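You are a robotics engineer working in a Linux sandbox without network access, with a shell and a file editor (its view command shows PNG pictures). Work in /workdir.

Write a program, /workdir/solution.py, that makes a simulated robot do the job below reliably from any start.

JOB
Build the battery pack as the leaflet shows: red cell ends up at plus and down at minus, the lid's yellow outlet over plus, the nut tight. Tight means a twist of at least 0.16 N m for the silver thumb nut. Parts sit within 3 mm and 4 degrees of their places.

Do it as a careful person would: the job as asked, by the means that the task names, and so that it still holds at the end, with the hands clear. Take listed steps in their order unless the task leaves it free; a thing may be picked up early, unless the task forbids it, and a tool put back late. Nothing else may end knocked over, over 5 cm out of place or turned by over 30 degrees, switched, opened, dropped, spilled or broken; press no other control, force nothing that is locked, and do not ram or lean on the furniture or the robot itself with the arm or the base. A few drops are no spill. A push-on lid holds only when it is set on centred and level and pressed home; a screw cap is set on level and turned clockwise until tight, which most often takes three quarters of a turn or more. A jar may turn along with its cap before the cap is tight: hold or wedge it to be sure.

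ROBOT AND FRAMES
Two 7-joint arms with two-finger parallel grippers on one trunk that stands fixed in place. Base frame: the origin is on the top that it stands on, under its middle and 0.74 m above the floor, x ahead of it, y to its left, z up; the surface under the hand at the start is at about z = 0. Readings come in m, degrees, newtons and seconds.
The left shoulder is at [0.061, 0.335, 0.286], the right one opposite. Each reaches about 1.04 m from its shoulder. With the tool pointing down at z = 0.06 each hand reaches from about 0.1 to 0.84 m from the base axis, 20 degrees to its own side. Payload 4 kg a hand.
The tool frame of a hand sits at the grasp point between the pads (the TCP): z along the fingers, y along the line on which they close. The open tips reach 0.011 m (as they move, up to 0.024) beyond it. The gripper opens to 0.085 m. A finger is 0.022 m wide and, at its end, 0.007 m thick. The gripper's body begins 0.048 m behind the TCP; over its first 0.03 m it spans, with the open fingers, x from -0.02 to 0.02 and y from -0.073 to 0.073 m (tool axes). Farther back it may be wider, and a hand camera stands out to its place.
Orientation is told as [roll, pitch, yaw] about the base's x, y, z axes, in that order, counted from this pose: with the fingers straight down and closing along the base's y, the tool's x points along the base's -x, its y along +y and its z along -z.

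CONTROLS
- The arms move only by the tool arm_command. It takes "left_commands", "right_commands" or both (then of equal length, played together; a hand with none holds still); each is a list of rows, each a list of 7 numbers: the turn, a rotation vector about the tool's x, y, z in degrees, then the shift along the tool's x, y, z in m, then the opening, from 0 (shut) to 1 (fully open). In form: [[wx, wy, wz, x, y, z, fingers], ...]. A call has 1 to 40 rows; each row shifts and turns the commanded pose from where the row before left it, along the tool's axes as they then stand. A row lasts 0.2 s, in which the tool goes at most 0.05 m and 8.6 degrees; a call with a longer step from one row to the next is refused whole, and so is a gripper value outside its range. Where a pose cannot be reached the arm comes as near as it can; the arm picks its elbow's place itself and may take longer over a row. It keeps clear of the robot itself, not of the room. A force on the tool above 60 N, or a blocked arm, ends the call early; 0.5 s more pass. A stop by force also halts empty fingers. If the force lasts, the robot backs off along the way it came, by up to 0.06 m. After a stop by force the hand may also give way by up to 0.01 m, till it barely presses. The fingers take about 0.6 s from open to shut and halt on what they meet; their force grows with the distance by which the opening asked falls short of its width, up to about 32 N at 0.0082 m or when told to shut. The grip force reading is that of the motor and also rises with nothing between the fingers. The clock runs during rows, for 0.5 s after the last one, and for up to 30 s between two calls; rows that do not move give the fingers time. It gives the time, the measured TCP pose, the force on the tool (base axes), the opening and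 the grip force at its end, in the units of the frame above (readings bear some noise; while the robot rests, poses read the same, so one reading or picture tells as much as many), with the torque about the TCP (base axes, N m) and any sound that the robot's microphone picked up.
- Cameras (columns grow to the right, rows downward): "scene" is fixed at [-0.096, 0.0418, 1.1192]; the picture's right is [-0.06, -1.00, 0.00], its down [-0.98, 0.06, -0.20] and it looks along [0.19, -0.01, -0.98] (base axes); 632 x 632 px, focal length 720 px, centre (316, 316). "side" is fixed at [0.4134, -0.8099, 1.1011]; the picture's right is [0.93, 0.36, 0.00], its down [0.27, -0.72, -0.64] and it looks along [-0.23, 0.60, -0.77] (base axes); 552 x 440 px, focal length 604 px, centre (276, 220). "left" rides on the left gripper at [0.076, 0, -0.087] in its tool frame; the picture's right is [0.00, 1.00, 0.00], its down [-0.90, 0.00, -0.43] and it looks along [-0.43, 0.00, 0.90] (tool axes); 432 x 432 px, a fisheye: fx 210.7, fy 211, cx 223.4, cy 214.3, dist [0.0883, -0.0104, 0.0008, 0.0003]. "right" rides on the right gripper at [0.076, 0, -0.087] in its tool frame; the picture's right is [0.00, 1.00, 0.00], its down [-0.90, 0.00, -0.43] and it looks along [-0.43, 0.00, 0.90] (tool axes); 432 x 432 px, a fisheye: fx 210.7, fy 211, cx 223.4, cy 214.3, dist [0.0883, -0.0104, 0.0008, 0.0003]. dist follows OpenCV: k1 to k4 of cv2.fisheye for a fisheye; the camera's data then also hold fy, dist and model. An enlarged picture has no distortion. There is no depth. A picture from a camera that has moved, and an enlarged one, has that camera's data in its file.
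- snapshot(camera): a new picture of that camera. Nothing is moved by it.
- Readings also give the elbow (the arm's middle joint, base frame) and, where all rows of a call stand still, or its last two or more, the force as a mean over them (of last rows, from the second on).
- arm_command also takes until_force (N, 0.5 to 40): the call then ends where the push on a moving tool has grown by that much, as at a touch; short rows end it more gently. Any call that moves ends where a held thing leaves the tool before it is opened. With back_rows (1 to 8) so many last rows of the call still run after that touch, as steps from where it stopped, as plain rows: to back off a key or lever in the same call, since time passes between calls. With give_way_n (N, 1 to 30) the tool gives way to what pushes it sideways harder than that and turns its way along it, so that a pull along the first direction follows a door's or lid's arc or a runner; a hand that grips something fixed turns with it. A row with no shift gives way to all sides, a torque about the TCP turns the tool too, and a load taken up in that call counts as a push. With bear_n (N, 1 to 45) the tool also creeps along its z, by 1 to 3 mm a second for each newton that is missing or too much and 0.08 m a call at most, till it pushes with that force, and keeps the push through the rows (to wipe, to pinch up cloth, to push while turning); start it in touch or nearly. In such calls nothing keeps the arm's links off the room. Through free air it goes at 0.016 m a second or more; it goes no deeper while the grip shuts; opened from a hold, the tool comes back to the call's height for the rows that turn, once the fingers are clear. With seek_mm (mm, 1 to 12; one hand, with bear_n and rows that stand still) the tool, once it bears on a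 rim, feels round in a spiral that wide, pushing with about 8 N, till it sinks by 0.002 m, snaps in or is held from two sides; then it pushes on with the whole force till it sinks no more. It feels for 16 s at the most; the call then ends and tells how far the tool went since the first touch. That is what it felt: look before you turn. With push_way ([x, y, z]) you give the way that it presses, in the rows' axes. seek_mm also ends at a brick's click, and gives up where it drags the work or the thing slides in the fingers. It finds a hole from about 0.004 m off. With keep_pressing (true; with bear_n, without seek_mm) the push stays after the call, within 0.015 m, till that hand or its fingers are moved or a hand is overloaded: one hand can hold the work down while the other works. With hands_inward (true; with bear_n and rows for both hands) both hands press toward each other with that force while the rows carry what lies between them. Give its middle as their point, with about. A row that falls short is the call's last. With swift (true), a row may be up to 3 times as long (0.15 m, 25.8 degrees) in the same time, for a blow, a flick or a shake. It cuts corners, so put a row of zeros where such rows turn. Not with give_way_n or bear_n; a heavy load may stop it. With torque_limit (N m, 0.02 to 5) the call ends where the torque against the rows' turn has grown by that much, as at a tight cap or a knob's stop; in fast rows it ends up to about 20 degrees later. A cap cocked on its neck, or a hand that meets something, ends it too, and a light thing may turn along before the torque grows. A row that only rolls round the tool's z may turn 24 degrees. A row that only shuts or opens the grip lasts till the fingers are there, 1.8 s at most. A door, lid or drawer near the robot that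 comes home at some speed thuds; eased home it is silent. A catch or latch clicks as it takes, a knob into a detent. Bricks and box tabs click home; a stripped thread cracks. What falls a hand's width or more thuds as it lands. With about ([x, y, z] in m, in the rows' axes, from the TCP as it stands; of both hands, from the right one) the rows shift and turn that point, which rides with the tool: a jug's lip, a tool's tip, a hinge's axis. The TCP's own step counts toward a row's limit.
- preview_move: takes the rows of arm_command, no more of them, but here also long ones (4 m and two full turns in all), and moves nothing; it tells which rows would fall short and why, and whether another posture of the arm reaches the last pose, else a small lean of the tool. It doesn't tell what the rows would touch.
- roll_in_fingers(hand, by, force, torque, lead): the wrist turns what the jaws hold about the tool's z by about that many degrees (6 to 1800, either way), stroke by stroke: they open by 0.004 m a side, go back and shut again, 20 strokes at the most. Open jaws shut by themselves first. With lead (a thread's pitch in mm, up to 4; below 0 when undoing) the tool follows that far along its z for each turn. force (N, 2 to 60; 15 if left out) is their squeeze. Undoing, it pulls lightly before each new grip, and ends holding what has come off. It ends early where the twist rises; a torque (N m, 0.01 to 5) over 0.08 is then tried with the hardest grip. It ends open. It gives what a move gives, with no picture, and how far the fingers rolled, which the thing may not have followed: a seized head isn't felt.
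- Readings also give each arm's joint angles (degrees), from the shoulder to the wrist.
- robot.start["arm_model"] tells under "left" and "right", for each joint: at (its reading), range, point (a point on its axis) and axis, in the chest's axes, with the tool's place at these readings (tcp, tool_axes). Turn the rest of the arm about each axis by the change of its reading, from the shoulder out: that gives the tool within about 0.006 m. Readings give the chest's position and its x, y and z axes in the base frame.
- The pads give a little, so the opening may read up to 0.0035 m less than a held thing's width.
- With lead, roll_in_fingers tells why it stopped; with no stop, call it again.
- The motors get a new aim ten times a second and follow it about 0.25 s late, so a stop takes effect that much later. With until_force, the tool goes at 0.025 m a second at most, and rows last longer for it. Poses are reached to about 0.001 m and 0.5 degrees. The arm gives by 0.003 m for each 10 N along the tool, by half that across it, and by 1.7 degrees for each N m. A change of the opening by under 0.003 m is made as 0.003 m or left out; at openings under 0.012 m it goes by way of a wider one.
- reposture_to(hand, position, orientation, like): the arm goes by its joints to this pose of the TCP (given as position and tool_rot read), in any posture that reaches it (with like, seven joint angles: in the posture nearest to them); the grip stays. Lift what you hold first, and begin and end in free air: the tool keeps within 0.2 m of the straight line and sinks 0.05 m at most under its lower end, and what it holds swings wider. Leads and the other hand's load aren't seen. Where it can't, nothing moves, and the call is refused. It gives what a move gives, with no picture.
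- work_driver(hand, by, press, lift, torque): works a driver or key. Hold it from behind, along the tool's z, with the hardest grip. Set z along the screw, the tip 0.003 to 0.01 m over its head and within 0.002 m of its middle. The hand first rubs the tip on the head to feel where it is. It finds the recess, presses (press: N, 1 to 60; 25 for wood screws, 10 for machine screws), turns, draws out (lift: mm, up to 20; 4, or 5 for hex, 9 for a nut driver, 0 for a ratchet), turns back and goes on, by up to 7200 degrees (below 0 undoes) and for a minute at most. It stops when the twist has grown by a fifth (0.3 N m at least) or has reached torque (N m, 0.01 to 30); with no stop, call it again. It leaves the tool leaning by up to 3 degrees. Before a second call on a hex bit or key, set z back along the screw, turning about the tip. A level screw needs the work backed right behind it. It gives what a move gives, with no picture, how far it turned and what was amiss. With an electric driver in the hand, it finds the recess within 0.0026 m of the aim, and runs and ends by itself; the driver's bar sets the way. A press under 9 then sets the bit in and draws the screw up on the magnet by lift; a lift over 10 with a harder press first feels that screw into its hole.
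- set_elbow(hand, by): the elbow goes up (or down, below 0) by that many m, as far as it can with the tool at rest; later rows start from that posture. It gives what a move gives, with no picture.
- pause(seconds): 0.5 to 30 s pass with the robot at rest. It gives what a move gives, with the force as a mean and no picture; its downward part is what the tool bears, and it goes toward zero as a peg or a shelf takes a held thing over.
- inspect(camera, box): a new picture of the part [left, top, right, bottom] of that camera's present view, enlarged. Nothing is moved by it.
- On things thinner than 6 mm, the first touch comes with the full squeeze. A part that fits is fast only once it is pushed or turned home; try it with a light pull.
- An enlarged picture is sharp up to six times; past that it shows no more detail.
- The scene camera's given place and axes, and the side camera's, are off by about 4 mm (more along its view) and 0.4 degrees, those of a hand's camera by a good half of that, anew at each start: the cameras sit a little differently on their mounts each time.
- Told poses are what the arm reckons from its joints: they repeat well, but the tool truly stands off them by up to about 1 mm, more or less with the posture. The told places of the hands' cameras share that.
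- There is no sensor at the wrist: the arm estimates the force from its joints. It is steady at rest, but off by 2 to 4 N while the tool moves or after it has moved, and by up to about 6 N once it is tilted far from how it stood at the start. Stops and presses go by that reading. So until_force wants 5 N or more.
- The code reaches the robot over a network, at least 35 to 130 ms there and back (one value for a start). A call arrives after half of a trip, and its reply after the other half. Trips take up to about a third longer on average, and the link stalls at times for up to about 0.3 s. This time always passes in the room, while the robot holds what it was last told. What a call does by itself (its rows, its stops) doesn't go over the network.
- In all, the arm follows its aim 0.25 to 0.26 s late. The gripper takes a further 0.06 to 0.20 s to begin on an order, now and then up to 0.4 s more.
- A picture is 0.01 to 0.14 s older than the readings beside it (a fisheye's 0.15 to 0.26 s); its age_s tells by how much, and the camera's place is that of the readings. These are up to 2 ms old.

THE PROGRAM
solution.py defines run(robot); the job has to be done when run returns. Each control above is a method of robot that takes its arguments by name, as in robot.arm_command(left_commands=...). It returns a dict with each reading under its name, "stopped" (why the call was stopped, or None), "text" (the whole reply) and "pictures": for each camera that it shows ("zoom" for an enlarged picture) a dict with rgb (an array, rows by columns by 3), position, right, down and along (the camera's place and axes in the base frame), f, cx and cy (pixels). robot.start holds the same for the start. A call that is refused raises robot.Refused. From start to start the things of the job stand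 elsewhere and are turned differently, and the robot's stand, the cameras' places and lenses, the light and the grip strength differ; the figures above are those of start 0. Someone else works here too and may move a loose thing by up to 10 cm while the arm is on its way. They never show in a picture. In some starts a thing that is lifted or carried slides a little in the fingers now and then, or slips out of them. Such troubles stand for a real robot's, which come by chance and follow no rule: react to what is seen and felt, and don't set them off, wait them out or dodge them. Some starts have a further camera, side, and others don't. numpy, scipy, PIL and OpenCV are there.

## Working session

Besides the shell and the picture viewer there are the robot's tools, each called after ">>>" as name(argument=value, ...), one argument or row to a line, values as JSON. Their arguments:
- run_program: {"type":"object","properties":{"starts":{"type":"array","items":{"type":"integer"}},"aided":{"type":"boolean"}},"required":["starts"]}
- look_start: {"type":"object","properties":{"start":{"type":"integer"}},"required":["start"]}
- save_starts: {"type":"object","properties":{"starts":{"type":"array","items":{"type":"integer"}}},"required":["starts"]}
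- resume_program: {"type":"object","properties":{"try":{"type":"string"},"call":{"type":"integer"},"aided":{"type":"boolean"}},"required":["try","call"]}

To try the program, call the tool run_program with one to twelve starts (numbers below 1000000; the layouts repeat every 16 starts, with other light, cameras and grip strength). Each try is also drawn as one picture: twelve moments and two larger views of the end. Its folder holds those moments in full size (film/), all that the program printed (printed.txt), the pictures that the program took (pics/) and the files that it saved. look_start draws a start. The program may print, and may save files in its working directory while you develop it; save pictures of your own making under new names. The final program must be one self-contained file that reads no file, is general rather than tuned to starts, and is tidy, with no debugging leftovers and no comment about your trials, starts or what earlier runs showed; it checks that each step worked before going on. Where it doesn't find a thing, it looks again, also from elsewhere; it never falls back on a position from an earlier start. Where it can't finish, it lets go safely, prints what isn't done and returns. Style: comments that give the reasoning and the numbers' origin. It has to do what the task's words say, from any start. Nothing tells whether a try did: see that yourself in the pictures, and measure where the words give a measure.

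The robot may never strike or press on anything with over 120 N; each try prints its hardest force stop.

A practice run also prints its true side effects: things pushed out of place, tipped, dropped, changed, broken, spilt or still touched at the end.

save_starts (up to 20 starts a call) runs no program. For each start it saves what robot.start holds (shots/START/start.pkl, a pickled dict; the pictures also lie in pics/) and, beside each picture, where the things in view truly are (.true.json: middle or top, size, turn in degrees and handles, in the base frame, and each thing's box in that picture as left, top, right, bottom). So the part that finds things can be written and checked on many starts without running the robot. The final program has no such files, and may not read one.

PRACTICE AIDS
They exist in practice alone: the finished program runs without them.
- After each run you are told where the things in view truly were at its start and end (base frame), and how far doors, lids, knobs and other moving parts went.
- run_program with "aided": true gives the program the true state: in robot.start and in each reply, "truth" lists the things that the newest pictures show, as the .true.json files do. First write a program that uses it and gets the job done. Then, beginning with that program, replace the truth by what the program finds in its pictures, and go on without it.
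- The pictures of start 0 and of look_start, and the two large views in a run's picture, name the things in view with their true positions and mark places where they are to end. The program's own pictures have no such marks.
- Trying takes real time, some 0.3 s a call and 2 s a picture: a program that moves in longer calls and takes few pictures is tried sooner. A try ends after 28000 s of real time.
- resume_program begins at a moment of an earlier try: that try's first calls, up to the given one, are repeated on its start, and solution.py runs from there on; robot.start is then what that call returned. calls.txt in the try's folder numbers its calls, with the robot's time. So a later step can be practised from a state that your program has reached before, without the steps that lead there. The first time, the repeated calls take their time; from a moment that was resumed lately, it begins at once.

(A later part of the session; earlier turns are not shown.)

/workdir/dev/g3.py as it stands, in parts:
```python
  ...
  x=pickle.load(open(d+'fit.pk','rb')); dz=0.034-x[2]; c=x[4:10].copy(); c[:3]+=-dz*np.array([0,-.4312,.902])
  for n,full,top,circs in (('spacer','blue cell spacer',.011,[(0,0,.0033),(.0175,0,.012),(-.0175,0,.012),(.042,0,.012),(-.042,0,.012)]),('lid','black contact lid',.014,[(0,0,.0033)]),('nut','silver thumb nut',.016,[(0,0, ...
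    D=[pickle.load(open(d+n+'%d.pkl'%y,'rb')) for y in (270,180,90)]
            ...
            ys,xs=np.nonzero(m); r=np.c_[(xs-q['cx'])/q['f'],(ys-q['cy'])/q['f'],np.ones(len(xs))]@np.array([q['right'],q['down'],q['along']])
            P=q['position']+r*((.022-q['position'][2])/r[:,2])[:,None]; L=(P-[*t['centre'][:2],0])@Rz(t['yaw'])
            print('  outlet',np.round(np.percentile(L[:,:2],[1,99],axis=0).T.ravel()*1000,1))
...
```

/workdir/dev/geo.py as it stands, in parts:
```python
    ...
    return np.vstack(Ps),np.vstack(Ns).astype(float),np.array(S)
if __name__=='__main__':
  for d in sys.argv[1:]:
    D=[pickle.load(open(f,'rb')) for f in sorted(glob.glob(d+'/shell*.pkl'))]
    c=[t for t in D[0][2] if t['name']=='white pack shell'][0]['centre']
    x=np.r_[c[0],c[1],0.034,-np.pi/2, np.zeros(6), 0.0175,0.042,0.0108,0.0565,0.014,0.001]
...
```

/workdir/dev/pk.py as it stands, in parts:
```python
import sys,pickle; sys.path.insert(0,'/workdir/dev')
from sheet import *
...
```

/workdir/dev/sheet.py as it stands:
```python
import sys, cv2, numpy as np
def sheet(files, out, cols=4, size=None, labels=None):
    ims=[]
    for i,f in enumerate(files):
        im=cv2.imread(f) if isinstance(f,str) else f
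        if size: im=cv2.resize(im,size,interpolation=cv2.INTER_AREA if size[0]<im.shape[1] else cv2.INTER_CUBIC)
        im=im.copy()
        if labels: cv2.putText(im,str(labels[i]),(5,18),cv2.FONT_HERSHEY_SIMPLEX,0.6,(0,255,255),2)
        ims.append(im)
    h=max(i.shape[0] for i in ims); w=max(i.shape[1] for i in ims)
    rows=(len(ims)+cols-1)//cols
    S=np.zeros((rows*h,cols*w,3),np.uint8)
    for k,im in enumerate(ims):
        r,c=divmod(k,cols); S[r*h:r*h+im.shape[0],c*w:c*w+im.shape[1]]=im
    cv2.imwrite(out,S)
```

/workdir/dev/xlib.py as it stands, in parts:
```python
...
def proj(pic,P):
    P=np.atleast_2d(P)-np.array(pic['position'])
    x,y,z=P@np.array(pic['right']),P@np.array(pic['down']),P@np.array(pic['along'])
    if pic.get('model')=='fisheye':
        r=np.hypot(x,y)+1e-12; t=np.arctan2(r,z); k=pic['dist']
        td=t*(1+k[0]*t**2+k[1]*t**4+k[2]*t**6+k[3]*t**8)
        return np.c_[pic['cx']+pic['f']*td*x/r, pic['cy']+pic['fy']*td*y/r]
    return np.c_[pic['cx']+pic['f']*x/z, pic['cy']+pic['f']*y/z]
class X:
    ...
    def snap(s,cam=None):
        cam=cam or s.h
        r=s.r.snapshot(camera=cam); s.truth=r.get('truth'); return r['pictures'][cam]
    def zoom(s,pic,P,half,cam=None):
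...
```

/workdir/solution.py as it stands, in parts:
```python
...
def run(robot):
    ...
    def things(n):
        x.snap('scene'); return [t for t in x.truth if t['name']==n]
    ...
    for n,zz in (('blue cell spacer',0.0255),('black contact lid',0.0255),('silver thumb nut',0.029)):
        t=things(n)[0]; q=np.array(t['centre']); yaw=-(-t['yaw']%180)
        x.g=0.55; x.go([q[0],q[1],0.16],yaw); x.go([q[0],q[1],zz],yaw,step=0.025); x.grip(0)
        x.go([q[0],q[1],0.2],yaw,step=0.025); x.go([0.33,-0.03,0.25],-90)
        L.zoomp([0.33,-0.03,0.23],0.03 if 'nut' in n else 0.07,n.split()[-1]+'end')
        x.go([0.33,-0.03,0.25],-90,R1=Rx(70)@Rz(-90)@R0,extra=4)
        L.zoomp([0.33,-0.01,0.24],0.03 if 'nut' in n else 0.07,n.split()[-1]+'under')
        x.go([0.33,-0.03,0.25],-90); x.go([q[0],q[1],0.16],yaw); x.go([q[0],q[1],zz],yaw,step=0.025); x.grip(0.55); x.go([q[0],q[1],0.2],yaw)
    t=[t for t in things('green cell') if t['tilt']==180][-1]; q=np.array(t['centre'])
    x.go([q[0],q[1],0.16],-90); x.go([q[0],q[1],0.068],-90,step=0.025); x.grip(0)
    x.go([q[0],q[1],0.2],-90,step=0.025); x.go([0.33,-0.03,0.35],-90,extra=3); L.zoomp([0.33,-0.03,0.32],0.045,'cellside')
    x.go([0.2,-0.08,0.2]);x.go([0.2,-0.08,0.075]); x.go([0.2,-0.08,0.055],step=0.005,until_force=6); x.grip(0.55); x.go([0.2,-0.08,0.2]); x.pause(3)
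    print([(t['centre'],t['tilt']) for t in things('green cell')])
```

View /workdir/view/a.png

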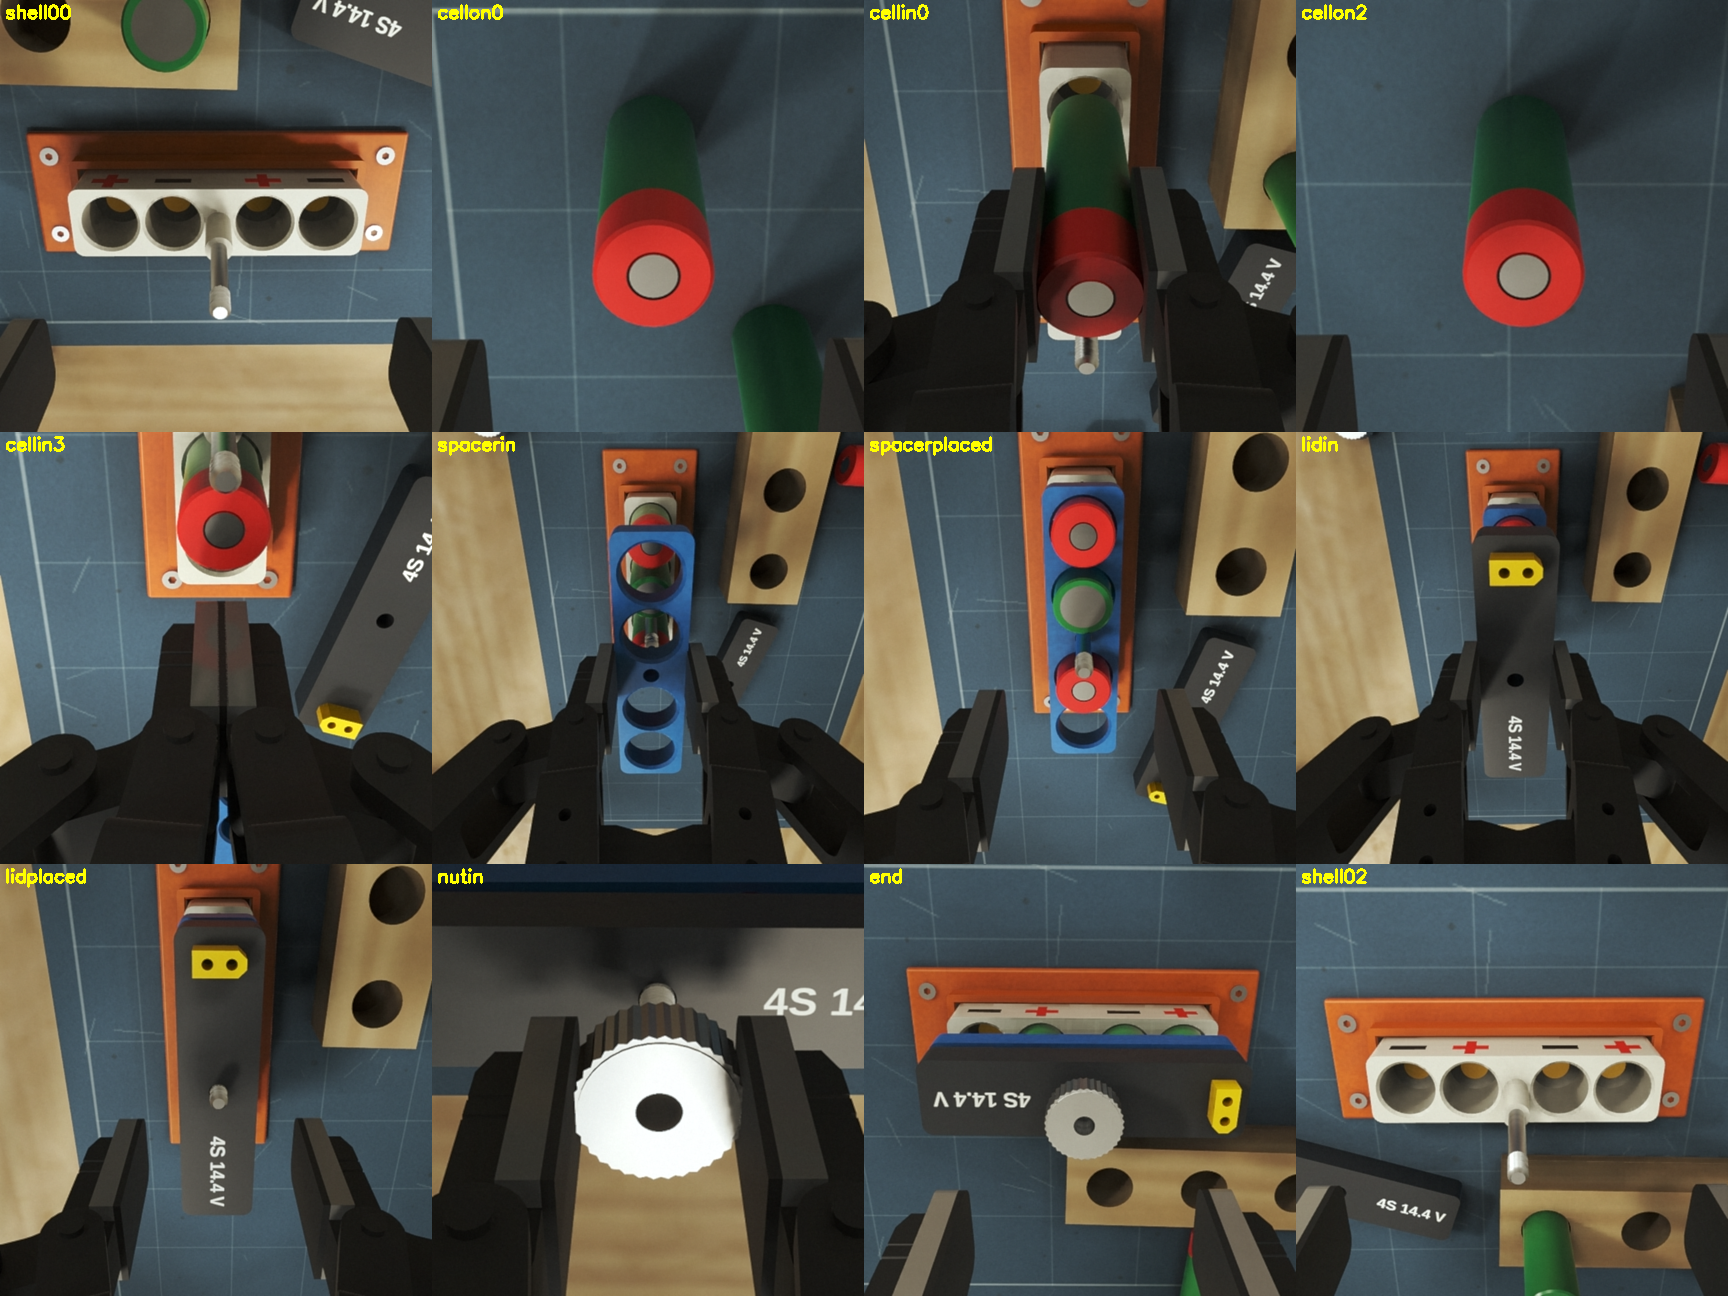

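```bash
cd /workdir; cat > dev/col.py <<'E'
import sys,glob,json,pickle; sys.path.insert(0,'/workdir/dev')
from xlib import *
out={}
for d in sorted(glob.glob('shots/*'),key=lambda s:int(s.split('/')[1])):
    s=pickle.load(open(d+'/start.pkl','rb')); n=int(d.split('/')[1])
    try: T=json.load(open(d+'/pics/000_scene.true.json'))['things']
    except: continue
    pic=s['pictures']['scene']; rgb=pic['rgb'].astype(float)
    def patch(t):
        l,tp,r,b=t['box']; return rgb[max(tp-2,0):b+2,max(l-2,0):r+2].reshape(-1,3)
    row={}
    for t in T:
        p=patch(t)
        if not len(p): continue
        L=np.log(p+10); u=L[:,0]-L[:,1]; v=L[:,2]-L[:,1]
        def top(score,q=.12): 
            k=score>=np.quantile(score,1-q); return np.median(p[k],0)
        nm=t['name']
        if nm=='blue cell spacer': row['blue']=top(L[:,2]-L[:,0]+L[:,2])
        if nm=='green cell' and t['tilt']==0: row['red']=top(u)
        if nm=='green cell' and t['tilt']==180: row['green']=top(-u-v,.1)
        if nm=='black contact lid':
            c=np.array(t['centre']); a=np.radians(t['yaw']); P=[c+x*np.array([np.cos(a),np.sin(a),0]) for x in(-.03,-.02,-.01,.01)]
            uv=np.round(proj(pic,P)).astype(int).clip(0,631); row['lid']=np.median(rgb[uv[:,1],uv[:,0]],0); row['yellow']=top(L[:,1]-v*2,.015)
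        if nm=='silver thumb nut':
            row['nut']=top(L[:,2],.25)
        if nm=='white pack shell':
            row['white']=top(L[:,2],.15); c=np.array(t['centre']); c[2]=0
            uv=np.round(proj(pic,[c+[dx,dy,0] for dx in(0,.05,.07) for dy in(-.2,-.12,.12,.2)])).astype(int).clip(0,631); row['mat']=np.median(rgb[uv[:,1],uv[:,0]],0)
            uv=np.round(proj(pic,[c+[dx,dy,0.004] for dx in(-.005,0,.005) for dy in(-.07,.07)])).astype(int).clip(0,631); row['orange']=np.median(rgb[uv[:,1],uv[:,0]],0)
            uv=np.round(proj(pic,[c+[dx,dy,0.004] for dx in(-.13,-.15) for dy in(-.2,-.1,.1,.2)])).astype(int).clip(0,631); row['wood']=np.median(rgb[uv[:,1],uv[:,0]],0)
    for k,v in row.items(): out.setdefault(k,[]).append(v)
for k,v in out.items():
    v=np.array(v); L=np.log(v+10); u=L[:,0]-L[:,1]; w=L[:,2]-L[:,1]
    q=lambda a:np.round(np.quantile(a,[.03,.25,.5,.75,.97]),2)
    print(k.ljust(7),len(v),np.median(v,0),'u',q(u),'v',q(w),'max',q(v.max(1)).astype(int))
E
python3 dev/col.py; python3 - <<'E'
import json,glob
for n in range(16):
    try: T=json.load(open(f'/workdir/shots/{n}/pics/000_scene.true.json'))['things']
    except: continue
    print(n,[(t['name'].split()[-1],t['centre'][:2],t['yaw']) for t in T if t['name'] in('white pack shell','leaflet')])
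E
```

```text
0 [('leaflet', [0.504, -0.046], -94.0), ('leaflet', [0.488, 0.64], -90.0), ('shell', [0.199, 0.02], -90.0)]
2 [('leaflet', [0.575, -0.004], -88.0), ('shell', [0.299, -0.08], -90.0), ('leaflet', [0.587, 0.54], -90.0)]
4 [('leaflet', [0.502, 0.066], -94.0), ('shell', [0.249, -0.03], -90.0)]
5 [('leaflet', [0.602, -0.206], -84.0), ('shell', [0.299, -0.08], -90.0), ('leaflet', [0.588, 0.54], -90.0)]
6 [('leaflet', [0.538, 0.09], -90.0), ('shell', [0.249, -0.53], -90.0)]
7 [('leaflet', [0.575, -0.047], -90.0), ('shell', [0.299, 0.02], -90.0), ('leaflet', [0.587, 0.64], -90.0)]
8 [('leaflet', [0.611, -0.564], -90.0), ('leaflet', [0.588, 0.09], -90.0), ('shell', [0.299, -0.53], -90.0)]
11 [('leaflet', [0.608, -0.011], -85.0), ('shell', [0.299, -0.08], -90.0)]
12 [('leaflet', [0.61, -0.081], -88.0), ('shell', [0.299, 0.02], -90.0), ('leaflet', [0.587, 0.64], -90.0)]
13 [('leaflet', [0.618, -0.164], -95.0), ('shell', [0.299, -0.08], -90.0)]
14 [('leaflet', [0.488, 0.04], -90.0), ('leaflet', [0.509, -0.596], -92.0), ('shell', [0.199, -0.58], -90.0)]Traceback (most recent call last):
  File "/workdir/dev/col.py", line 13, in <module>
    p=patch(t)
  File "/workdir/dev/col.py", line 10, in patch
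    l,tp,r,b=t['box']; return rgb[max(tp-2,0):b+2,max(l-2,0):r+2].reshape(-1,3)
             ~^^^^^^^
KeyError: 'box'
```

```bash
cd /workdir; sed -i "s/    for t in T:/    for t in [t for t in T if 'box' in t]:/" dev/col.py; python3 dev/col.py
```

```text
red     43 [206.  52.  45.] u [1.12 1.19 1.24 1.29 1.37] v [-0.21 -0.16 -0.12 -0.09 -0.05] max [185 196 206 213 228]
green   43 [ 55. 117.  57.] u [-0.83 -0.73 -0.67 -0.57 -0.44] v [-0.73 -0.68 -0.64 -0.59 -0.52] max [ 87 102 117 131 144]
blue    43 [ 69. 134. 183.] u [-0.75 -0.62 -0.6  -0.56 -0.39] v [0.22 0.28 0.31 0.35 0.42] max [158 177 183 207 216]
lid     43 [71.5 72.  70. ] u [-0.05 -0.02  0.01  0.03  0.08] v [-0.12 -0.04 -0.01  0.02  0.08] max [55 69 74 80 88]
yellow  43 [225.  204.   53.5] u [0.03 0.08 0.09 0.12 0.19] v [-1.94 -1.34 -1.21 -1.04 -0.85] max [185 215 225 238 253]
nut     43 [193. 188. 183.] u [-0.02 -0.    0.02  0.04  0.07] v [-0.1  -0.05 -0.04 -0.02  0.02] max [150 184 193 205 228]
white   43 [226. 221. 210.] u [-0.02  0.01  0.03  0.05  0.07] v [-0.09 -0.06 -0.05 -0.04 -0.01] max [200 220 227 233 248]
mat     43 [ 75.  96. 105.] u [-0.31 -0.26 -0.22 -0.17 -0.1 ] v [-0.2   0.04  0.09  0.16  0.22] max [ 79  95 106 121 137]
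orange  43 [177.5  88.   42. ] u [0.17 0.58 0.65 0.7  0.78] v [-0.79 -0.69 -0.64 -0.55 -0.02] max [103 167 177 191 212]
wood    43 [179.5 156.5 117. ] u [0.06 0.11 0.13 0.16 0.22] v [-0.38 -0.32 -0.27 -0.22 -0.18] max [159 175 179 190 206]
```

```bash
cd /workdir; cat > dev/build.sh <<'E'
#!/bin/bash
# concatenates the parts; with an argument, appends that dev file (overrides for experiments)
cd /workdir
cat dev/src/*.py > dev/prog.py
if [ "$1" = "lib" ]; then exit 0; fi
if [ -n "$1" ]; then cat dev/prog.py "$@" > solution.py; else cp dev/prog.py solution.py; fi
E
chmod +x dev/build.sh
cat > dev/src/00_head.py <<'E'
"""Build the battery pack: four cells, the spacer, the lid and the thumb nut.

Each part is found by fitting a model of it to the pictures, looked at again
from close by, gripped, measured in the fingers and only then set in. A part
that has fallen over, or cannot be taken straight, is first set down the right
way up on a free spot. Lengths are in metres and angles in degrees; a pose is a
4 x 4 matrix, in the base frame unless it says otherwise.
"""
import itertools
from dataclasses import dataclass

import cv2
import numpy as np
from scipy.optimize import least_squares
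from scipy.spatial.transform import Rotation

# ------------------------------------------------------------------ geometry

X, Y, Z = np.eye(3)
norm = np.linalg.norm
inv = np.linalg.inv


def unit(v):
    return v / (norm(v, axis=-1, keepdims=True) + 1e-12)


def turn(axis, degrees):
    """The rotation by so many degrees (one number or several) about a unit axis."""
    return Rotation.from_rotvec(np.multiply.outer(degrees, axis), degrees=True).as_matrix()


def turn_vector(rotation):
    return Rotation.from_matrix(rotation).as_rotvec(degrees=True)


def angle(a, b):
    return np.degrees(np.arctan2(norm(np.cross(a, b)), a @ b))


def swing(a, b):
    """The least rotation that takes direction a to direction b."""
    return turn(unit(np.cross(a, b)), angle(a, b))


def wrapped(degrees):
    return (degrees + 180) % 360 - 180


def pose(place=(0, 0, 0), rotation=np.eye(3)):
    """A pose, or a stack of poses from stacks of places or rotations."""
    place, rotation = np.asarray(place, float), np.asarray(rotation, float)
    out = np.zeros(np.broadcast_shapes(place.shape[:-1], rotation.shape[:-2]) + (4, 4))
    out[..., :3, :3], out[..., :3, 3], out[..., 3, 3] = rotation, place, 1
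    return out


def carried(frame, points):
    return np.asarray(points) @ frame[:3, :3].T + frame[:3, 3]


def shifted(frame, by):
    return pose(by) @ frame


def nudged(frame, step, axes=np.eye(3)):
    """The pose shifted by step[:3] and turned about its origin by step[3:], in the given axes."""
    rotation = Rotation.from_rotvec(axes @ step[3:], degrees=True).as_matrix()
    return pose(frame[:3, 3] + axes @ step[:3], rotation @ frame[:3, :3])


def apart(a, b):
    """The level distance between two poses."""
    return norm(a[:2, 3] - b[:2, 3])


def corners(low, high):
    return np.array(list(itertools.product(*zip(low, high))), float)


E
cat > dev/src/10_models.py <<'E'
# -------------------------------------------------------------------- models
# Sizes are those of the parts, as measured in enlarged pictures. A model's
# origin is the middle of its main body, and z points up in the finished pack.

COLOURS = ("red", "green", "blue", "yellow", "orange", "black", "silver", "white", "wood")

CELL_RADIUS, CELL_HALF = 0.0105, 0.035
BAR_HALF_LENGTH, BAR_HALF_WIDTH = 0.0565, 0.014   # shell, spacer and lid share one outline
HOLES = (0.042, 0.0175, -0.0175, -0.042)          # along the row, from the outer plus
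SHELL_TOP, SHELL_FOOT, POST_TOP = 0.034, 0.004, 0.094
RACK_TOP, RACK_HOLES = 0.030, (-0.069, -0.023, 0.023, 0.069)
LEAFLET_LEAN = 36


def steps(half, spacing):
    """The middles of equal pieces of -half..half, each about `spacing` long."""
    count = max(1, round(2 * half / spacing))
    return ((np.arange(count) + 0.5) / count * 2 - 1) * half


def around(count):
    bearing = (np.arange(count) + 0.5) * 2 * np.pi / count
    return np.c_[np.cos(bearing), np.sin(bearing), np.zeros(count)]


class Model:
    """What a thing looks like (coloured spots and edge points) and how it can lie.

    A round model is always rolled about its z till its x faces the camera, so
    that its outline runs along its +y and -y sides.
    """

    def __init__(self, name, keys, low, high, is_round=False, spacing=0.004):
        self.name, self.keys, self.is_round, self.spacing = name, keys, is_round, spacing
        self.low, self.high = np.array(low), np.array(high)
        self.spots = np.empty((0, 8))    # point, normal, weight, colour
        self.edges = np.empty((0, 13))   # point, tangent, the two faces' normals, length
        self.rests = []                  # (its direction that points up, its origin's height)

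    def paint(self, colour, points, normals, area):
        rows = np.empty((len(points), 8))
        rows[:, :3], rows[:, 3:6] = points, normals
        rows[:, 6:] = area / len(points), COLOURS.index(colour)
        self.spots = np.vstack([self.spots, rows])

    def trace(self, points, tangents, face, other_face, length):
        rows = np.empty((len(points), 13))
        rows[:, :3], rows[:, 3:6], rows[:, 6:9], rows[:, 9:12] = points, tangents, face, other_face
        rows[:, 12] = length / len(points)
        self.edges = np.vstack([self.edges, rows])

    def patch(self, colour, middle, u, v, normal, stress=1.0, holes=()):
        """A rectangle middle +- u +- v, less round holes given as (x, radius)."""
        spacing = 1.5 * self.spacing
        points = np.array([middle + a * unit(u) + b * unit(v)
                           for a in steps(norm(u), spacing) for b in steps(norm(v), spacing)])
        area = 4 * norm(u) * norm(v) * stress / len(points)
        for x, radius in holes:
            points = points[np.hypot(points[:, 0] - x, points[:, 1]) > radius + 0.001]
        self.paint(colour, points, normal, area * len(points))

    def block(self, colour, middle, half, stress=1.0, holes=(), rounding=0.003):
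        """A box with rounded corners; the holes run through it along z."""
        for i, j, k in ((0, 1, 2), (1, 2, 0), (2, 0, 1)):
            a, b, c = np.eye(3)[[i, j, k]]
            for side in (-1, 1):
                self.patch(colour, middle + side * half[k] * c, half[i] * a, half[j] * b,
                           side * c, stress, holes if k == 2 else ())
            if k < 2:
                along = steps(half[k] - rounding, self.spacing)
                for s, t in itertools.product((-1, 1), repeat=2):
                    line = middle + s * half[i] * a + t * half[j] * b + np.outer(along, c)
                    self.trace(line, c, s * a, t * b, 2 * half[k])

    def rim(self, middle, radius, normal, outer=False, stress=1.0):
        """A circle in a face; an outer rim also shows from the side."""
        out = around(int(np.clip(2 * np.pi * radius / self.spacing * 1.5, 12, 24)))
        self.trace(middle + radius * out, np.cross(Z, out), normal, out if outer else normal,
                   2 * np.pi * radius * stress)

    def ring(self, colour, middle, inner, outer, normal, stress=1.0):
        self.paint(colour, middle + (inner + outer) / 2 * around(10), normal,
                   np.pi * (outer ** 2 - inner ** 2) * stress)

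    def mantle(self, colour, radius, z0, z1, stress=1.0):
        """The half of a cylinder's side that faces the camera, with its outline."""
        middle, half = (z0 + z1) / 2, (z1 - z0) / 2
        out = turn(Z, np.array([-50.0, -17, 17, 50])) @ X
        for z in middle + steps(half, 0.008):
            self.paint(colour, radius * out + z * Z, out, 2.5 * radius * min(0.008, 2 * half) * stress)
        for side in (-1, 1):
            line = side * radius * Y + np.outer(middle + steps(half, self.spacing), Z)
            self.trace(line, Z, X, X, 2 * half)


def cell_model():
    """z points to the red end, which has a 12 mm band and the smaller metal disc."""
    r, h = CELL_RADIUS, CELL_HALF
    m = Model("cell", ("green", "red"), (-r, -r, -h), (r, r, h), is_round=True)
    m.mantle("green", r, -h, h - 0.012)
    m.mantle("red", r, h - 0.012, h, stress=2)
    m.ring("red", h * Z, 0.005, r, Z, stress=2)
    m.ring("green", -h * Z, 0.008, r, -Z, stress=2)
    m.ring("silver", -h * Z, 0, 0.008, -Z, stress=0.5)
    for side, disc in ((1, 0.0044), (-1, 0.008)):
        m.rim(side * (h - 0.0007) * Z, r - 0.0001, side * Z, outer=True)
        m.rim(side * h * Z, disc, side * Z)
    m.rests = [(Z, h), (-Z, h), (X, r)]
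    return m


def spacer_model():
    half = np.array([BAR_HALF_LENGTH, BAR_HALF_WIDTH, 0.0055])
    m = Model("spacer", ("blue",), -half, half)
    m.block("blue", np.zeros(3), half, holes=[(x, 0.0115) for x in HOLES] + [(0, 0.003)])
    for side in (-1, 1):
        for x in HOLES:
            m.rim([x, 0, side * half[2]], 0.0117, side * Z)
        m.rim(side * half[2] * Z, 0.00315, side * Z)
    m.rests = [(Z, half[2]), (Y, half[1]), (X, half[0])]
    return m


def lid_model():
    """x points to the yellow outlet."""
    half = np.array([BAR_HALF_LENGTH, BAR_HALF_WIDTH, 0.007])
    m = Model("lid", ("black",), -half, half + 0.008 * Z)
    m.block("black", np.zeros(3), half)
    # Nothing black shows at the outlet, nor on the white lettering.
    x, y, z = m.spots[:, :3].T
    m.spots = m.spots[(m.spots[:, 5] < 0.5) | ((x < 0.036) & ((x > -0.018) | (abs(y) > 0.004)))]
    m.block("yellow", np.array([0.047, 0, 0.011]), np.array([0.004, 0.008, 0.004]),
            stress=5, rounding=0.001)
    m.spots = m.spots[(m.spots[:, 2] < 0) | (m.spots[:, 5] > -0.5)]
    for side in (-1, 1):
        m.rim(side * half[2] * Z, 0.0032, side * Z, stress=2)
    # Upside down it rests on the outlet and the far end: 8 mm over 100 mm.
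    m.rests = [(Z, half[2]), (turn(Y, -4.5) @ -Z, 0.0115), (Y, half[1]), (-Y, half[1]),
               (X, half[0]), (-X, half[0])]
    return m


def nut_model():
    """A knurled disc with a boss underneath."""
    r, h, boss = 0.0123, 0.0055, 0.007
    m = Model("nut", ("silver",), (-r, -r, -h - 0.005), (r, r, h), is_round=True, spacing=0.003)
    m.ring("silver", h * Z, 0.004, 0.008, Z)
    m.ring("silver", h * Z, 0.008, r, Z)
    m.ring("silver", -h * Z, boss, r, -Z)
    m.ring("silver", (-h - 0.005) * Z, 0.003, boss, -Z)
    m.mantle("silver", r, -h, h, stress=0.1)   # it mirrors its surroundings
    m.rim(h * Z, r, Z, outer=True)
    m.rim(-h * Z, r, -Z, outer=True, stress=0.5)
    m.rim(h * Z, 0.0031, Z, stress=2)
    m.rim((-h - 0.005) * Z, boss, -Z)
    m.rim((-h - 0.005) * Z, 0.0031, -Z, stress=2)
    m.rests = [(Z, h + 0.005), (-Z, h), (X, r), (turn(Y, 43) @ Z, 0.0124)]
    return m


def shell_model():
    """The origin is the middle of the top face; an orange plate holds it."""
    low, high = (-BAR_HALF_LENGTH, -BAR_HALF_WIDTH, SHELL_FOOT - SHELL_TOP), (BAR_HALF_LENGTH, BAR_HALF_WIDTH, 0)
    m = Model("shell", ("orange",), low, high)
    m.patch("white", np.zeros(3), BAR_HALF_LENGTH * X, BAR_HALF_WIDTH * Y, Z,
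            holes=[(x, 0.011) for x in HOLES] + [(0, 0.005)])
    for x in HOLES:   # the lower edge of the chamfer shows best
        m.rim([x, 0, -0.0013], 0.0108, Z)
    for side in (-1, 1):
        m.trace(side * BAR_HALF_WIDTH * Y + np.outer(steps(0.052, 0.004), X), X, -side * Y, -side * Y, 0.1)
        m.trace(side * BAR_HALF_LENGTH * X + np.outer(steps(0.010, 0.004), Y), Y, -side * X, -side * X, 0.02)
        m.patch("orange", [side * 0.069, 0, low[2]], 0.006 * X, 0.012 * Y, Z)
        m.patch("orange", [0, side * 0.021, low[2]], 0.06 * X, 0.003 * Y, Z, stress=0.5)
    m.rests = [(Z, SHELL_TOP)]
    return m


def rack_model():
    half = np.array([0.09, 0.022, RACK_TOP / 2])
    m = Model("rack", ("wood",), -half, half, spacing=0.005)
    m.block("wood", np.zeros(3), half, holes=[(x, 0.012) for x in RACK_HOLES])
    for x in RACK_HOLES:
        m.rim([x, 0, half[2]], 0.011, Z)
    m.rests = [(Z, half[2])]
    return m


def leaflet_model():
    """The origin is the middle of the printed face; what props it up lies behind, in -z."""
    half = np.array([0.21, 0.164, 0.0005])
    m = Model("leaflet", ("white",), (-0.21, -0.164, -0.16), half, spacing=0.015)
    m.patch("white", np.zeros(3), half[0] * X, half[1] * Y, Z, stress=0.05)
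    for side in (-1, 1):   # the margins are blank
        m.patch("white", side * 0.205 * X, 0.004 * X, half[1] * Y, Z)
        m.trace(side * half[0] * X + np.outer(steps(half[1], 0.012), Y), Y, Z, Z, 0.3)
    m.patch("white", -0.159 * Y, half[0] * X, 0.004 * Y, Z)
    m.trace(-half[1] * Y + np.outer(steps(half[0], 0.012), X), X, Z, Z, 0.6)
    m.rests = [(turn(X, LEAFLET_LEAN - 90) @ Z, 0.133)]
    return m


CELL, SPACER, LID, NUT = cell_model(), spacer_model(), lid_model(), nut_model()
SHELL, RACK, LEAFLET = shell_model(), rack_model(), leaflet_model()


@dataclass(eq=False)
class Thing:
    model: Model
    pose: np.ndarray
    match: float = 1.0    # how well its picture agreed with the model, 0 to 1
    floor: float = -1.0   # the height under which a hole hides it

    @property
    def place(self):
        return self.pose[:3, 3]

    @property
    def up(self):
        """Its own direction that now points up."""
        return self.pose[2, :3]


E
cat > dev/src/20_vision.py <<'E'
# -------------------------------------------------------------------- vision


def over(value, level, width):
    """A soft test of value > level."""
    return np.clip((value - level) / width + 0.5, 0, 1)


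def colour_maps(rgb):
    """How well each pixel agrees with each of COLOURS.

    The log ratios u = red / green and v = blue / green hardly change with the
    light. They are near (1.2, -0.1) for red, (0.65, -0.65) orange, (-0.7, -0.6)
    green, (-0.6, 0.3) the spacer, (-0.2, 0.1) the mat, (0.1, -1.2) yellow and
    (0.15, -0.3) wood; the limits lie about halfway between neighbours.
    """
    red, green, blue = np.moveaxis(np.log(rgb.astype(np.float32) + 10), -1, 0)
    u, v, level = red - green, blue - green, rgb.max(axis=-1).astype(np.float32)
    neutral = over(v - u, -0.26, 0.14) * over(u - v, -0.2, 0.14) * over(u + v, -0.25, 0.2) * over(-u, -0.25, 0.2)
    maps = dict(
        red=over(u, 0.5, 0.3) * over(u + 1.8 * v, 0.15, 0.4),
        green=over(-u, 0.2, 0.2) * over(-v, 0.15, 0.2),
        blue=over(v - u, 0.65, 0.25) * over(v, 0.1, 0.1),
        yellow=over(-v, 0.65, 0.3) * over(-u, -0.32, 0.15) * over(u, -0.15, 0.1) * over(level, 90, 40),
        orange=over(u, 0.42, 0.15) * over(-u - 1.8 * v, -0.15, 0.4),
        black=neutral * over(-level, -125, 50),
        silver=neutral * over(level, 85, 50),
        white=neutral * over(level, 125, 60),
        wood=over(u - v, 0.25, 0.14) * over(-u, -0.45, 0.15) * over(u, 0.02, 0.08))
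    return np.stack([maps[name] for name in COLOURS]).astype(np.float32)


def blurred(image, sigma):
    return cv2.GaussianBlur(image, (0, 0), sigma)


class View:
    """A pinhole picture and its camera; `focus` is the point whose distance sets the scale."""

    def __init__(self, picture, focus, mount=np.eye(4), blinds=()):
        self.rgb, self.focus = np.asarray(picture["rgb"]), np.asarray(focus, float)
        axes = np.array([picture["right"], picture["down"], picture["along"]]).T
        self.frame = pose(picture["position"], Rotation.from_matrix(axes).as_matrix()) @ mount
        self.lens = np.array([[picture["f"], 0, picture["cx"]], [0, picture["f"], picture["cy"]], [0, 0, 1]])
        self.eye = self.frame[:3, 3]
        self.pixel = (self.focus - self.eye) @ self.frame[:3, 2] / picture["f"]   # metres
        self.tones = blurred(np.log(self.rgb.astype(np.float32) + 25), 0.8)
        # Pixels behind the hand's own fingers, and those at the border, tell nothing.
        self.shown = np.zeros(self.rgb.shape[:2], np.uint8)
        self.shown[2:-2, 2:-2] = 1
        for box in blinds:
            cv2.fillConvexPoly(self.shown, cv2.convexHull(self.project(box).astype(np.int32)), 0)
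        self.layers = {}

    def matrix(self, mount=np.eye(4)):
        return self.lens @ inv(self.frame @ mount)[:3]

    def project(self, points, mount=np.eye(4)):
        matrix = self.matrix(mount)
        image = np.atleast_2d(points) @ matrix[:, :3].T + matrix[:, 3]
        return image[:, :2] / np.maximum(image[:, 2:], 0.005)

    def shows(self, points):
        height, width = self.shown.shape
        u, v = np.rint(np.clip(self.project(points), 0, [width - 1, height - 1])).astype(int).T
        return self.shown[v, u] > 0

    def at_height(self, pixel, z):
        ray = self.frame[:3, :3] @ inv(self.lens) @ [*pixel, 1]
        return self.eye + ray * (z - self.eye[2]) / min(ray[2], -1e-3)

    def layer(self, grain):
        """The colour maps and the edge field, at `grain` metres a pixel if the picture is finer."""
        if grain not in self.layers:
            self.layers[grain] = Layer(self, min(1.0, self.pixel / grain))
        return self.layers[grain]


class Layer:
    """A view made ready for rating many poses at once."""

    def __init__(self, view, scale):
        size = max(8, round(view.rgb.shape[1] * scale)), max(8, round(view.rgb.shape[0] * scale))
        rgb = cv2.resize(view.rgb, size, interpolation=cv2.INTER_AREA)
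        sx, sy = size[0] / view.rgb.shape[1], size[1] / view.rgb.shape[0]
        self.shrink = np.array([[sx, 0, (sx - 1) / 2], [0, sy, (sy - 1) / 2], [0, 0, 1]])
        self.matrix, self.eye, self.size = self.shrink @ view.matrix(), view.eye, size
        self.pixel = view.pixel / sx
        self.shown = cv2.resize(view.shown, size, interpolation=cv2.INTER_NEAREST).astype(np.float32)
        self.shown[[0, -1]] = self.shown[:, [0, -1]] = 0
        self.colours = colour_maps(rgb)
        # Edges are kept as vectors of twice their angle, so that either polarity
        # counts alike, and level off with contrast, so that faint ones count too.
        tones = blurred(np.log(rgb.astype(np.float32) + 25), 0.6)
        gx, gy = (cv2.Sobel(tones, cv2.CV_32F, *order, scale=1 / 8) for order in ((1, 0), (0, 1)))
        field = np.stack([(gy * gy - gx * gx).mean(-1), (-2 * gx * gy).mean(-1)])
        self.field = field / ((gx * gx + gy * gy).mean(-1) + 0.035 ** 2)

    def locate(self, matrices, points):
        """Flat pixel indices of the points under each matrix, and their homogeneous places."""
        image = matrices[..., :3] @ points.T + matrices[..., 3:]
        depth = np.maximum(image[:, 2], 0.005)
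        u = np.clip(image[:, 0] / depth + 0.5, 0, self.size[0] - 1).astype(np.intp)
        v = np.clip(image[:, 1] / depth + 0.5, 0, self.size[1] - 1).astype(np.intp)
        return v * self.size[0] + u, image

    def rate(self, model, poses, floor=-1.0, thin=1):
        """Agreement, 0 to 1, of the model's colours and edges with the picture at each pose."""
        poses = facing(model, poses, self.eye).astype(np.float32)
        matrices = self.matrix.astype(np.float32) @ poses
        eye = np.einsum("nji,nj->ni", poses[:, :3, :3], self.eye.astype(np.float32) - poses[:, :3, 3])

        def frontal(points, normals):
            return (eye @ normals.T - (points * normals).sum(1)) / norm(eye, axis=1, keepdims=True)

        def mean(points, index, weight, value):
            # What lies outside the picture is forgiven up to four tenths of the whole.
            weight = weight * (poses[:, 2, :3] @ points.T + poses[:, 2, 3:] > floor)
            seen = weight * self.shown.take(index)
            return (seen * value).sum(1) / np.maximum(seen.sum(1), 0.6 * weight.sum(1) + 1e-12)

        spots = model.spots[::thin].astype(np.float32)
        index, _ = self.locate(matrices, spots[:, :3])
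        value = self.colours.take(index + spots[:, 7].astype(np.intp) * self.shown.size)
        colour = mean(spots[:, :3], index, spots[:, 6] * np.maximum(frontal(spots[:, :3], spots[:, 3:6]), 0), value)

        edges = model.edges[::thin].astype(np.float32)
        points = edges[:, :3]
        index, image = self.locate(matrices, points)
        along = matrices[..., :3] @ edges[:, 3:6].T
        du, dv = ((along[:, i] * image[:, 2] - image[:, i] * along[:, 2]) for i in (0, 1))
        length = du * du + dv * dv + 1e-12
        value = (self.field[0].take(index) * (du * du - dv * dv) + self.field[1].take(index) * 2 * du * dv) / length
        visible = np.maximum(frontal(points, edges[:, 6:9]), frontal(points, edges[:, 9:12])) > 0
        outline = mean(points, index, visible * edges[:, 12] * np.sqrt(length), np.maximum(value, 0))
        return colour * (0.15 + 0.85 * outline)

    def seeds(self, model, most):
        """Pixels of the view at which the model's key colours stand out on its scale."""
        key = self.colours[[COLOURS.index(name) for name in model.keys]].max(0) * self.shown
        size = model.high - model.low
        sigma = 0.25 * np.sqrt(size.max() * np.median(size)) / self.pixel
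        contrast = blurred(key, sigma) - blurred(key, 2.5 * sigma)
        span = 2 * int(0.7 * sigma) + 3
        v, u = np.nonzero((contrast >= cv2.dilate(contrast, np.ones((span, span)))) & (contrast > 0.03))
        order = np.argsort(-contrast[v, u])[:most]
        return (np.c_[u, v, np.ones(len(u))][order] @ inv(self.shrink).T)[:, :2]


def facing(model, poses, eye):
    """The poses, with a round model rolled to face the camera."""
    if not model.is_round:
        return poses
    axis, toward = poses[..., :3, 2], eye - poses[..., :3, 3]
    side = unit(np.cross(axis, toward + 1e-7 * X))
    return pose(poses[..., :3, 3], np.stack([np.cross(side, axis), side, axis], axis=-1))


def resting(model, up):
    """A rotation that makes the model's direction `up` point up."""
    return turn(X, 180) if up[2] < -0.9999 else swing(up, Z)


def search(layer, model, start, spread, floor=-1.0):
    """The best pose near `start`, shifted along the table and turned about the vertical.

    A cloud of guesses is rated, and the next cloud is drawn more narrowly
    round the best few.
    """
    random = np.random.default_rng(0)
    turns = not (model.is_round and abs(start[2, 2]) > 0.99)
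    count = 500 if turns else 150
    guesses = np.c_[random.normal(0, spread, (count, 2)), random.uniform(0, 360, count)]
    guesses[0] = 0
    width = np.array([spread / 2, spread / 2, 12])
    for rank in range(6):
        poses = pose(start[:3, 3] + guesses * [1, 1, 0], turn(Z, guesses[:, 2]) @ start[:3, :3])
        match = layer.rate(model, poses, floor, thin=3 if rank < 4 else 1)
        order = np.argsort(-match)
        if rank == 1 and match[order[0]] < 0.1:
            break
        best = guesses[order[:max(2, 12 - 3 * rank)]]
        guesses = np.vstack([best, best[random.integers(len(best), size=count // 3)]
                             + random.normal(0, width, (count // 3, 3))])
        width = width * 0.55
    return Thing(model, poses[order[0]], match[order[0]], floor)


def find_edges(view, model, at, reach, floor, mount):
    """The model's visible edge points, the picture's edges within `reach` of them, and their normals."""
    points, tangents = carried(at, model.edges[:, :3]), model.edges[:, 3:6] @ at[:3, :3].T
    toward = unit(view.eye - points)
    frontal = np.maximum(*[(model.edges[:, i:i + 3] @ at[:3, :3].T * toward).sum(1) for i in (6, 9)])
    keep = ((frontal > 0.02) & (points[:, 2] > floor) & view.shows(points)
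            & (norm(np.cross(tangents, toward), axis=1) > 0.15))
    if not keep.any():
        return np.empty((0, 3)), np.empty((0, 2)), np.empty((0, 2))
    pixels = view.project(points[keep], mount)
    along = unit(view.project(points[keep] + 1e-4 * tangents[keep], mount) - pixels)
    across = along[:, ::-1] * [1, -1]
    reach = max(reach / view.pixel, 1.5)
    offsets = np.arange(-reach - 1.5, reach + 1.6, 0.5)
    profile = 0
    for slide in (-1.5, 0, 1.5):
        line = (pixels + slide * along)[:, None] + offsets[:, None] * across[:, None]
        profile = profile + cv2.remap(view.tones, line.astype(np.float32), None, cv2.INTER_CUBIC) / 3
    slope, offsets = norm(profile[:, 4:] - profile[:, :-4], axis=2), offsets[2:-2]
    # Of several edges the strong and near one is taken; a parabola gives its exact place.
    peak = (slope[:, 1:-1] >= slope[:, :-2]) & (slope[:, 1:-1] > slope[:, 2:]) & (slope[:, 1:-1] > 0.06)
    worth = peak * np.sqrt(slope[:, 1:-1]) * np.exp(-(offsets[1:-1] / reach) ** 2)
    index, rows = worth.argmax(1) + 1, np.arange(len(pixels))
    a, b, c = (slope[rows, index + i] for i in (-1, 0, 1))
    offset = offsets[index] + 0.25 * (a - c) / np.minimum(a - 2 * b + c, -1e-9)
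    good = worth.max(1) > 0
    return model.edges[keep, :3][good], (pixels + offset[:, None] * across)[good], across[good]


def fit(thing, views, doubt, axes=np.eye(3), mount_doubt=np.zeros(6), reach=0.003):
    """The thing moved till its edges lie on those of the pictures, and the camera's correction.

    `doubt` tells how far it may be off in each of the three shifts and turns,
    in `axes`; `mount_doubt` the same for the camera on its mount.
    """
    model, doubts = thing.model, np.r_[doubt, mount_doubt]
    free = doubts > 0
    start = facing(model, thing.pose, views[0].eye)

    def unpack(values):
        step = np.zeros(12)
        step[free] = values * doubts[free]
        return nudged(start, step[:6], axes), nudged(np.eye(4), step[6:])

    def misfit(values, found, noise):
        at, mount = unpack(values)
        parts = [values]
        for view, (points, pixels, across) in zip(views, found):
            # Edge errors are mostly shared, so that a picture counts as some 20
            # measurements; Cauchy's loss mutes the edges of other things.
            error = ((view.project(carried(at, points), mount) - pixels) * across).sum(1)
            error = error / max(noise / view.pixel, 0.4)
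            parts.append(np.sign(error) * np.sqrt(np.log1p(error ** 2) * 20 / max(len(error), 20)))
        return np.concatenate(parts)

    values = np.zeros(free.sum())
    for window in np.geomspace(reach, reach / 4, 4):
        at, mount = unpack(values)
        found = [find_edges(view, model, at, window, thing.floor, mount) for view in views]
        values = least_squares(misfit, values, args=(found, window / 5), max_nfev=8).x
    at, mount = unpack(values)
    return Thing(model, at, thing.match, thing.floor), mount


E
dev/build.sh lib; cat > dev/t1.py <<'E'
import sys,glob,json,pickle,time; sys.path.insert(0,'/workdir/dev')
from prog import *
from sheet import sheet
def draw(im,view,t,col=(0,255,255),k=1):
    at=facing(t.model,t.pose,view.eye); e=t.model.edges
    P=carried(at,e[:,:3]); tw=view.eye-P
    vis=(np.maximum(*[(e[:,i:i+3]@at[:3,:3].T*tw).sum(1) for i in(6,9)])>0)&(P[:,2]>t.floor)
    for u,v in view.project(P[vis]): cv2.circle(im,(int(round((u+.5)*k-.5)),int(round((v+.5)*k-.5))),1,col,-1)
    u,v=view.project(t.place)[0]*k; cv2.putText(im,'%s %.2f'%(t.model.name[:2],t.match),(int(np.clip(u,0,im.shape[1]-70))+8,int(np.clip(v,15,im.shape[0]))),cv2.FONT_HERSHEY_SIMPLEX,.5,(255,0,255),2)
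def raw(view,model,most=12,grain=0.001):
    L=view.layer(grain); out=[]
    for px in L.seeds(model,most):
        best=None
        for up,h in model.rests:
            p=view.at_height(px,h)
            t=search(L,model,pose(p,resting(model,up)),0.15*(model.high-model.low).max())
            if best is None or t.match>best.match: best=t
        out.append(best)
    out.sort(key=lambda t:-t.match); keep=[]
    for t in out:
        if all(apart(t.pose,k.pose)>.015 for k in keep): keep.append(t)
    return keep
if __name__=='__main__':
    ims=[]
    for n in sys.argv[1:]:
        s=pickle.load(open(f'shots/{n}/start.pkl','rb')); pic=s['pictures']['scene']
        v=View(pic,[0.3,-0.1,0]); v=View(pic,v.at_height((316,316),0)); im=cv2.resize(pic['rgb'][:,:,::-1],None,fx=1.5,fy=1.5).copy()
        for m in (SHELL,LEAFLET,RACK,CELL,SPACER,LID,NUT):
            t0=time.time(); r=raw(v,m,grain=.004 if m is LEAFLET else .001)
            print(n,m.name,'%.1fs'%(time.time()-t0),[round(float(t.match),2) for t in r[:7]])
            for t in r[:{'cell':5,'leaflet':2}.get(m.name,1)]:
                if t.match>.2: draw(im,v,t,k=1.5)
        ims.append(im)
    sheet(ims,'view/a.png',2)
E
python3 dev/t1.py 0 5 6 9
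```

```text
0 shell 0.1s [0.83, 0.37, 0.15, 0.1]
0 leaflet 0.1s [0.73, 0.42, 0.34, 0.32, 0.22]
0 rack 0.1s [0.78, 0.48, 0.45, 0.42, 0.42, 0.41, 0.41]
0 cell 0.1s [0.76, 0.49, 0.43, 0.4, 0.18, 0.15, 0.09]
0 spacer 0.0s [0.73]
0 lid 0.5s [0.82, 0.59, 0.56, 0.51, 0.51, 0.45, 0.43]
0 nut 0.2s [0.95, 0.78, 0.7, 0.67, 0.65, 0.64, 0.62]
5 shell 0.1s [0.86, 0.21, 0.2, 0.17, 0.15, 0.15, 0.03]
5 leaflet 0.1s [0.58, 0.48, 0.48, 0.45, 0.44, 0.4, 0.28]
5 rack 0.1s [0.85, 0.49, 0.46, 0.46, 0.41, 0.41, 0.39]
5 cell 0.1s [0.75, 0.74, 0.44, 0.42, 0.39, 0.24, 0.23]
5 spacer 0.0s [0.85]
5 lid 0.5s [0.82, 0.57, 0.56, 0.43, 0.42, 0.35, 0.35]
5 nut 0.2s [0.93, 0.81, 0.79, 0.67, 0.56, 0.55, 0.54]
6 shell 0.1s [0.78]
6 leaflet 0.0s [0.56, 0.49, 0.29]
6 rack 0.1s [0.78, 0.47, 0.43, 0.41, 0.39, 0.38, 0.37]
6 cell 0.1s [0.71, 0.57, 0.51, 0.41, 0.22, 0.18, 0.16]
6 spacer 0.0s [0.79]
6 lid 0.5s [0.81, 0.61, 0.51, 0.47, 0.46, 0.46, 0.42]
6 nut 0.2s [0.93, 0.74, 0.72, 0.67, 0.61, 0.61, 0.58]
9 shell 0.1s [0.91, 0.19, 0.08]
9 leaflet 0.0s [0.67, 0.65, 0.54, 0.46, 0.14]
9 rack 0.1s [0.88, 0.58, 0.5, 0.47, 0.46, 0.4, 0.37]
9 cell 0.1s [0.74, 0.7, 0.42, 0.41, 0.19, 0.14, 0.13]
9 spacer 0.1s [0.44]
9 lid 0.4s [0.83, 0.62, 0.52, 0.46, 0.45, 0.35, 0.16]
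9 nut 0.2s [0.96, 0.76, 0.66, 0.65, 0.64, 0.61, 0.57]
```

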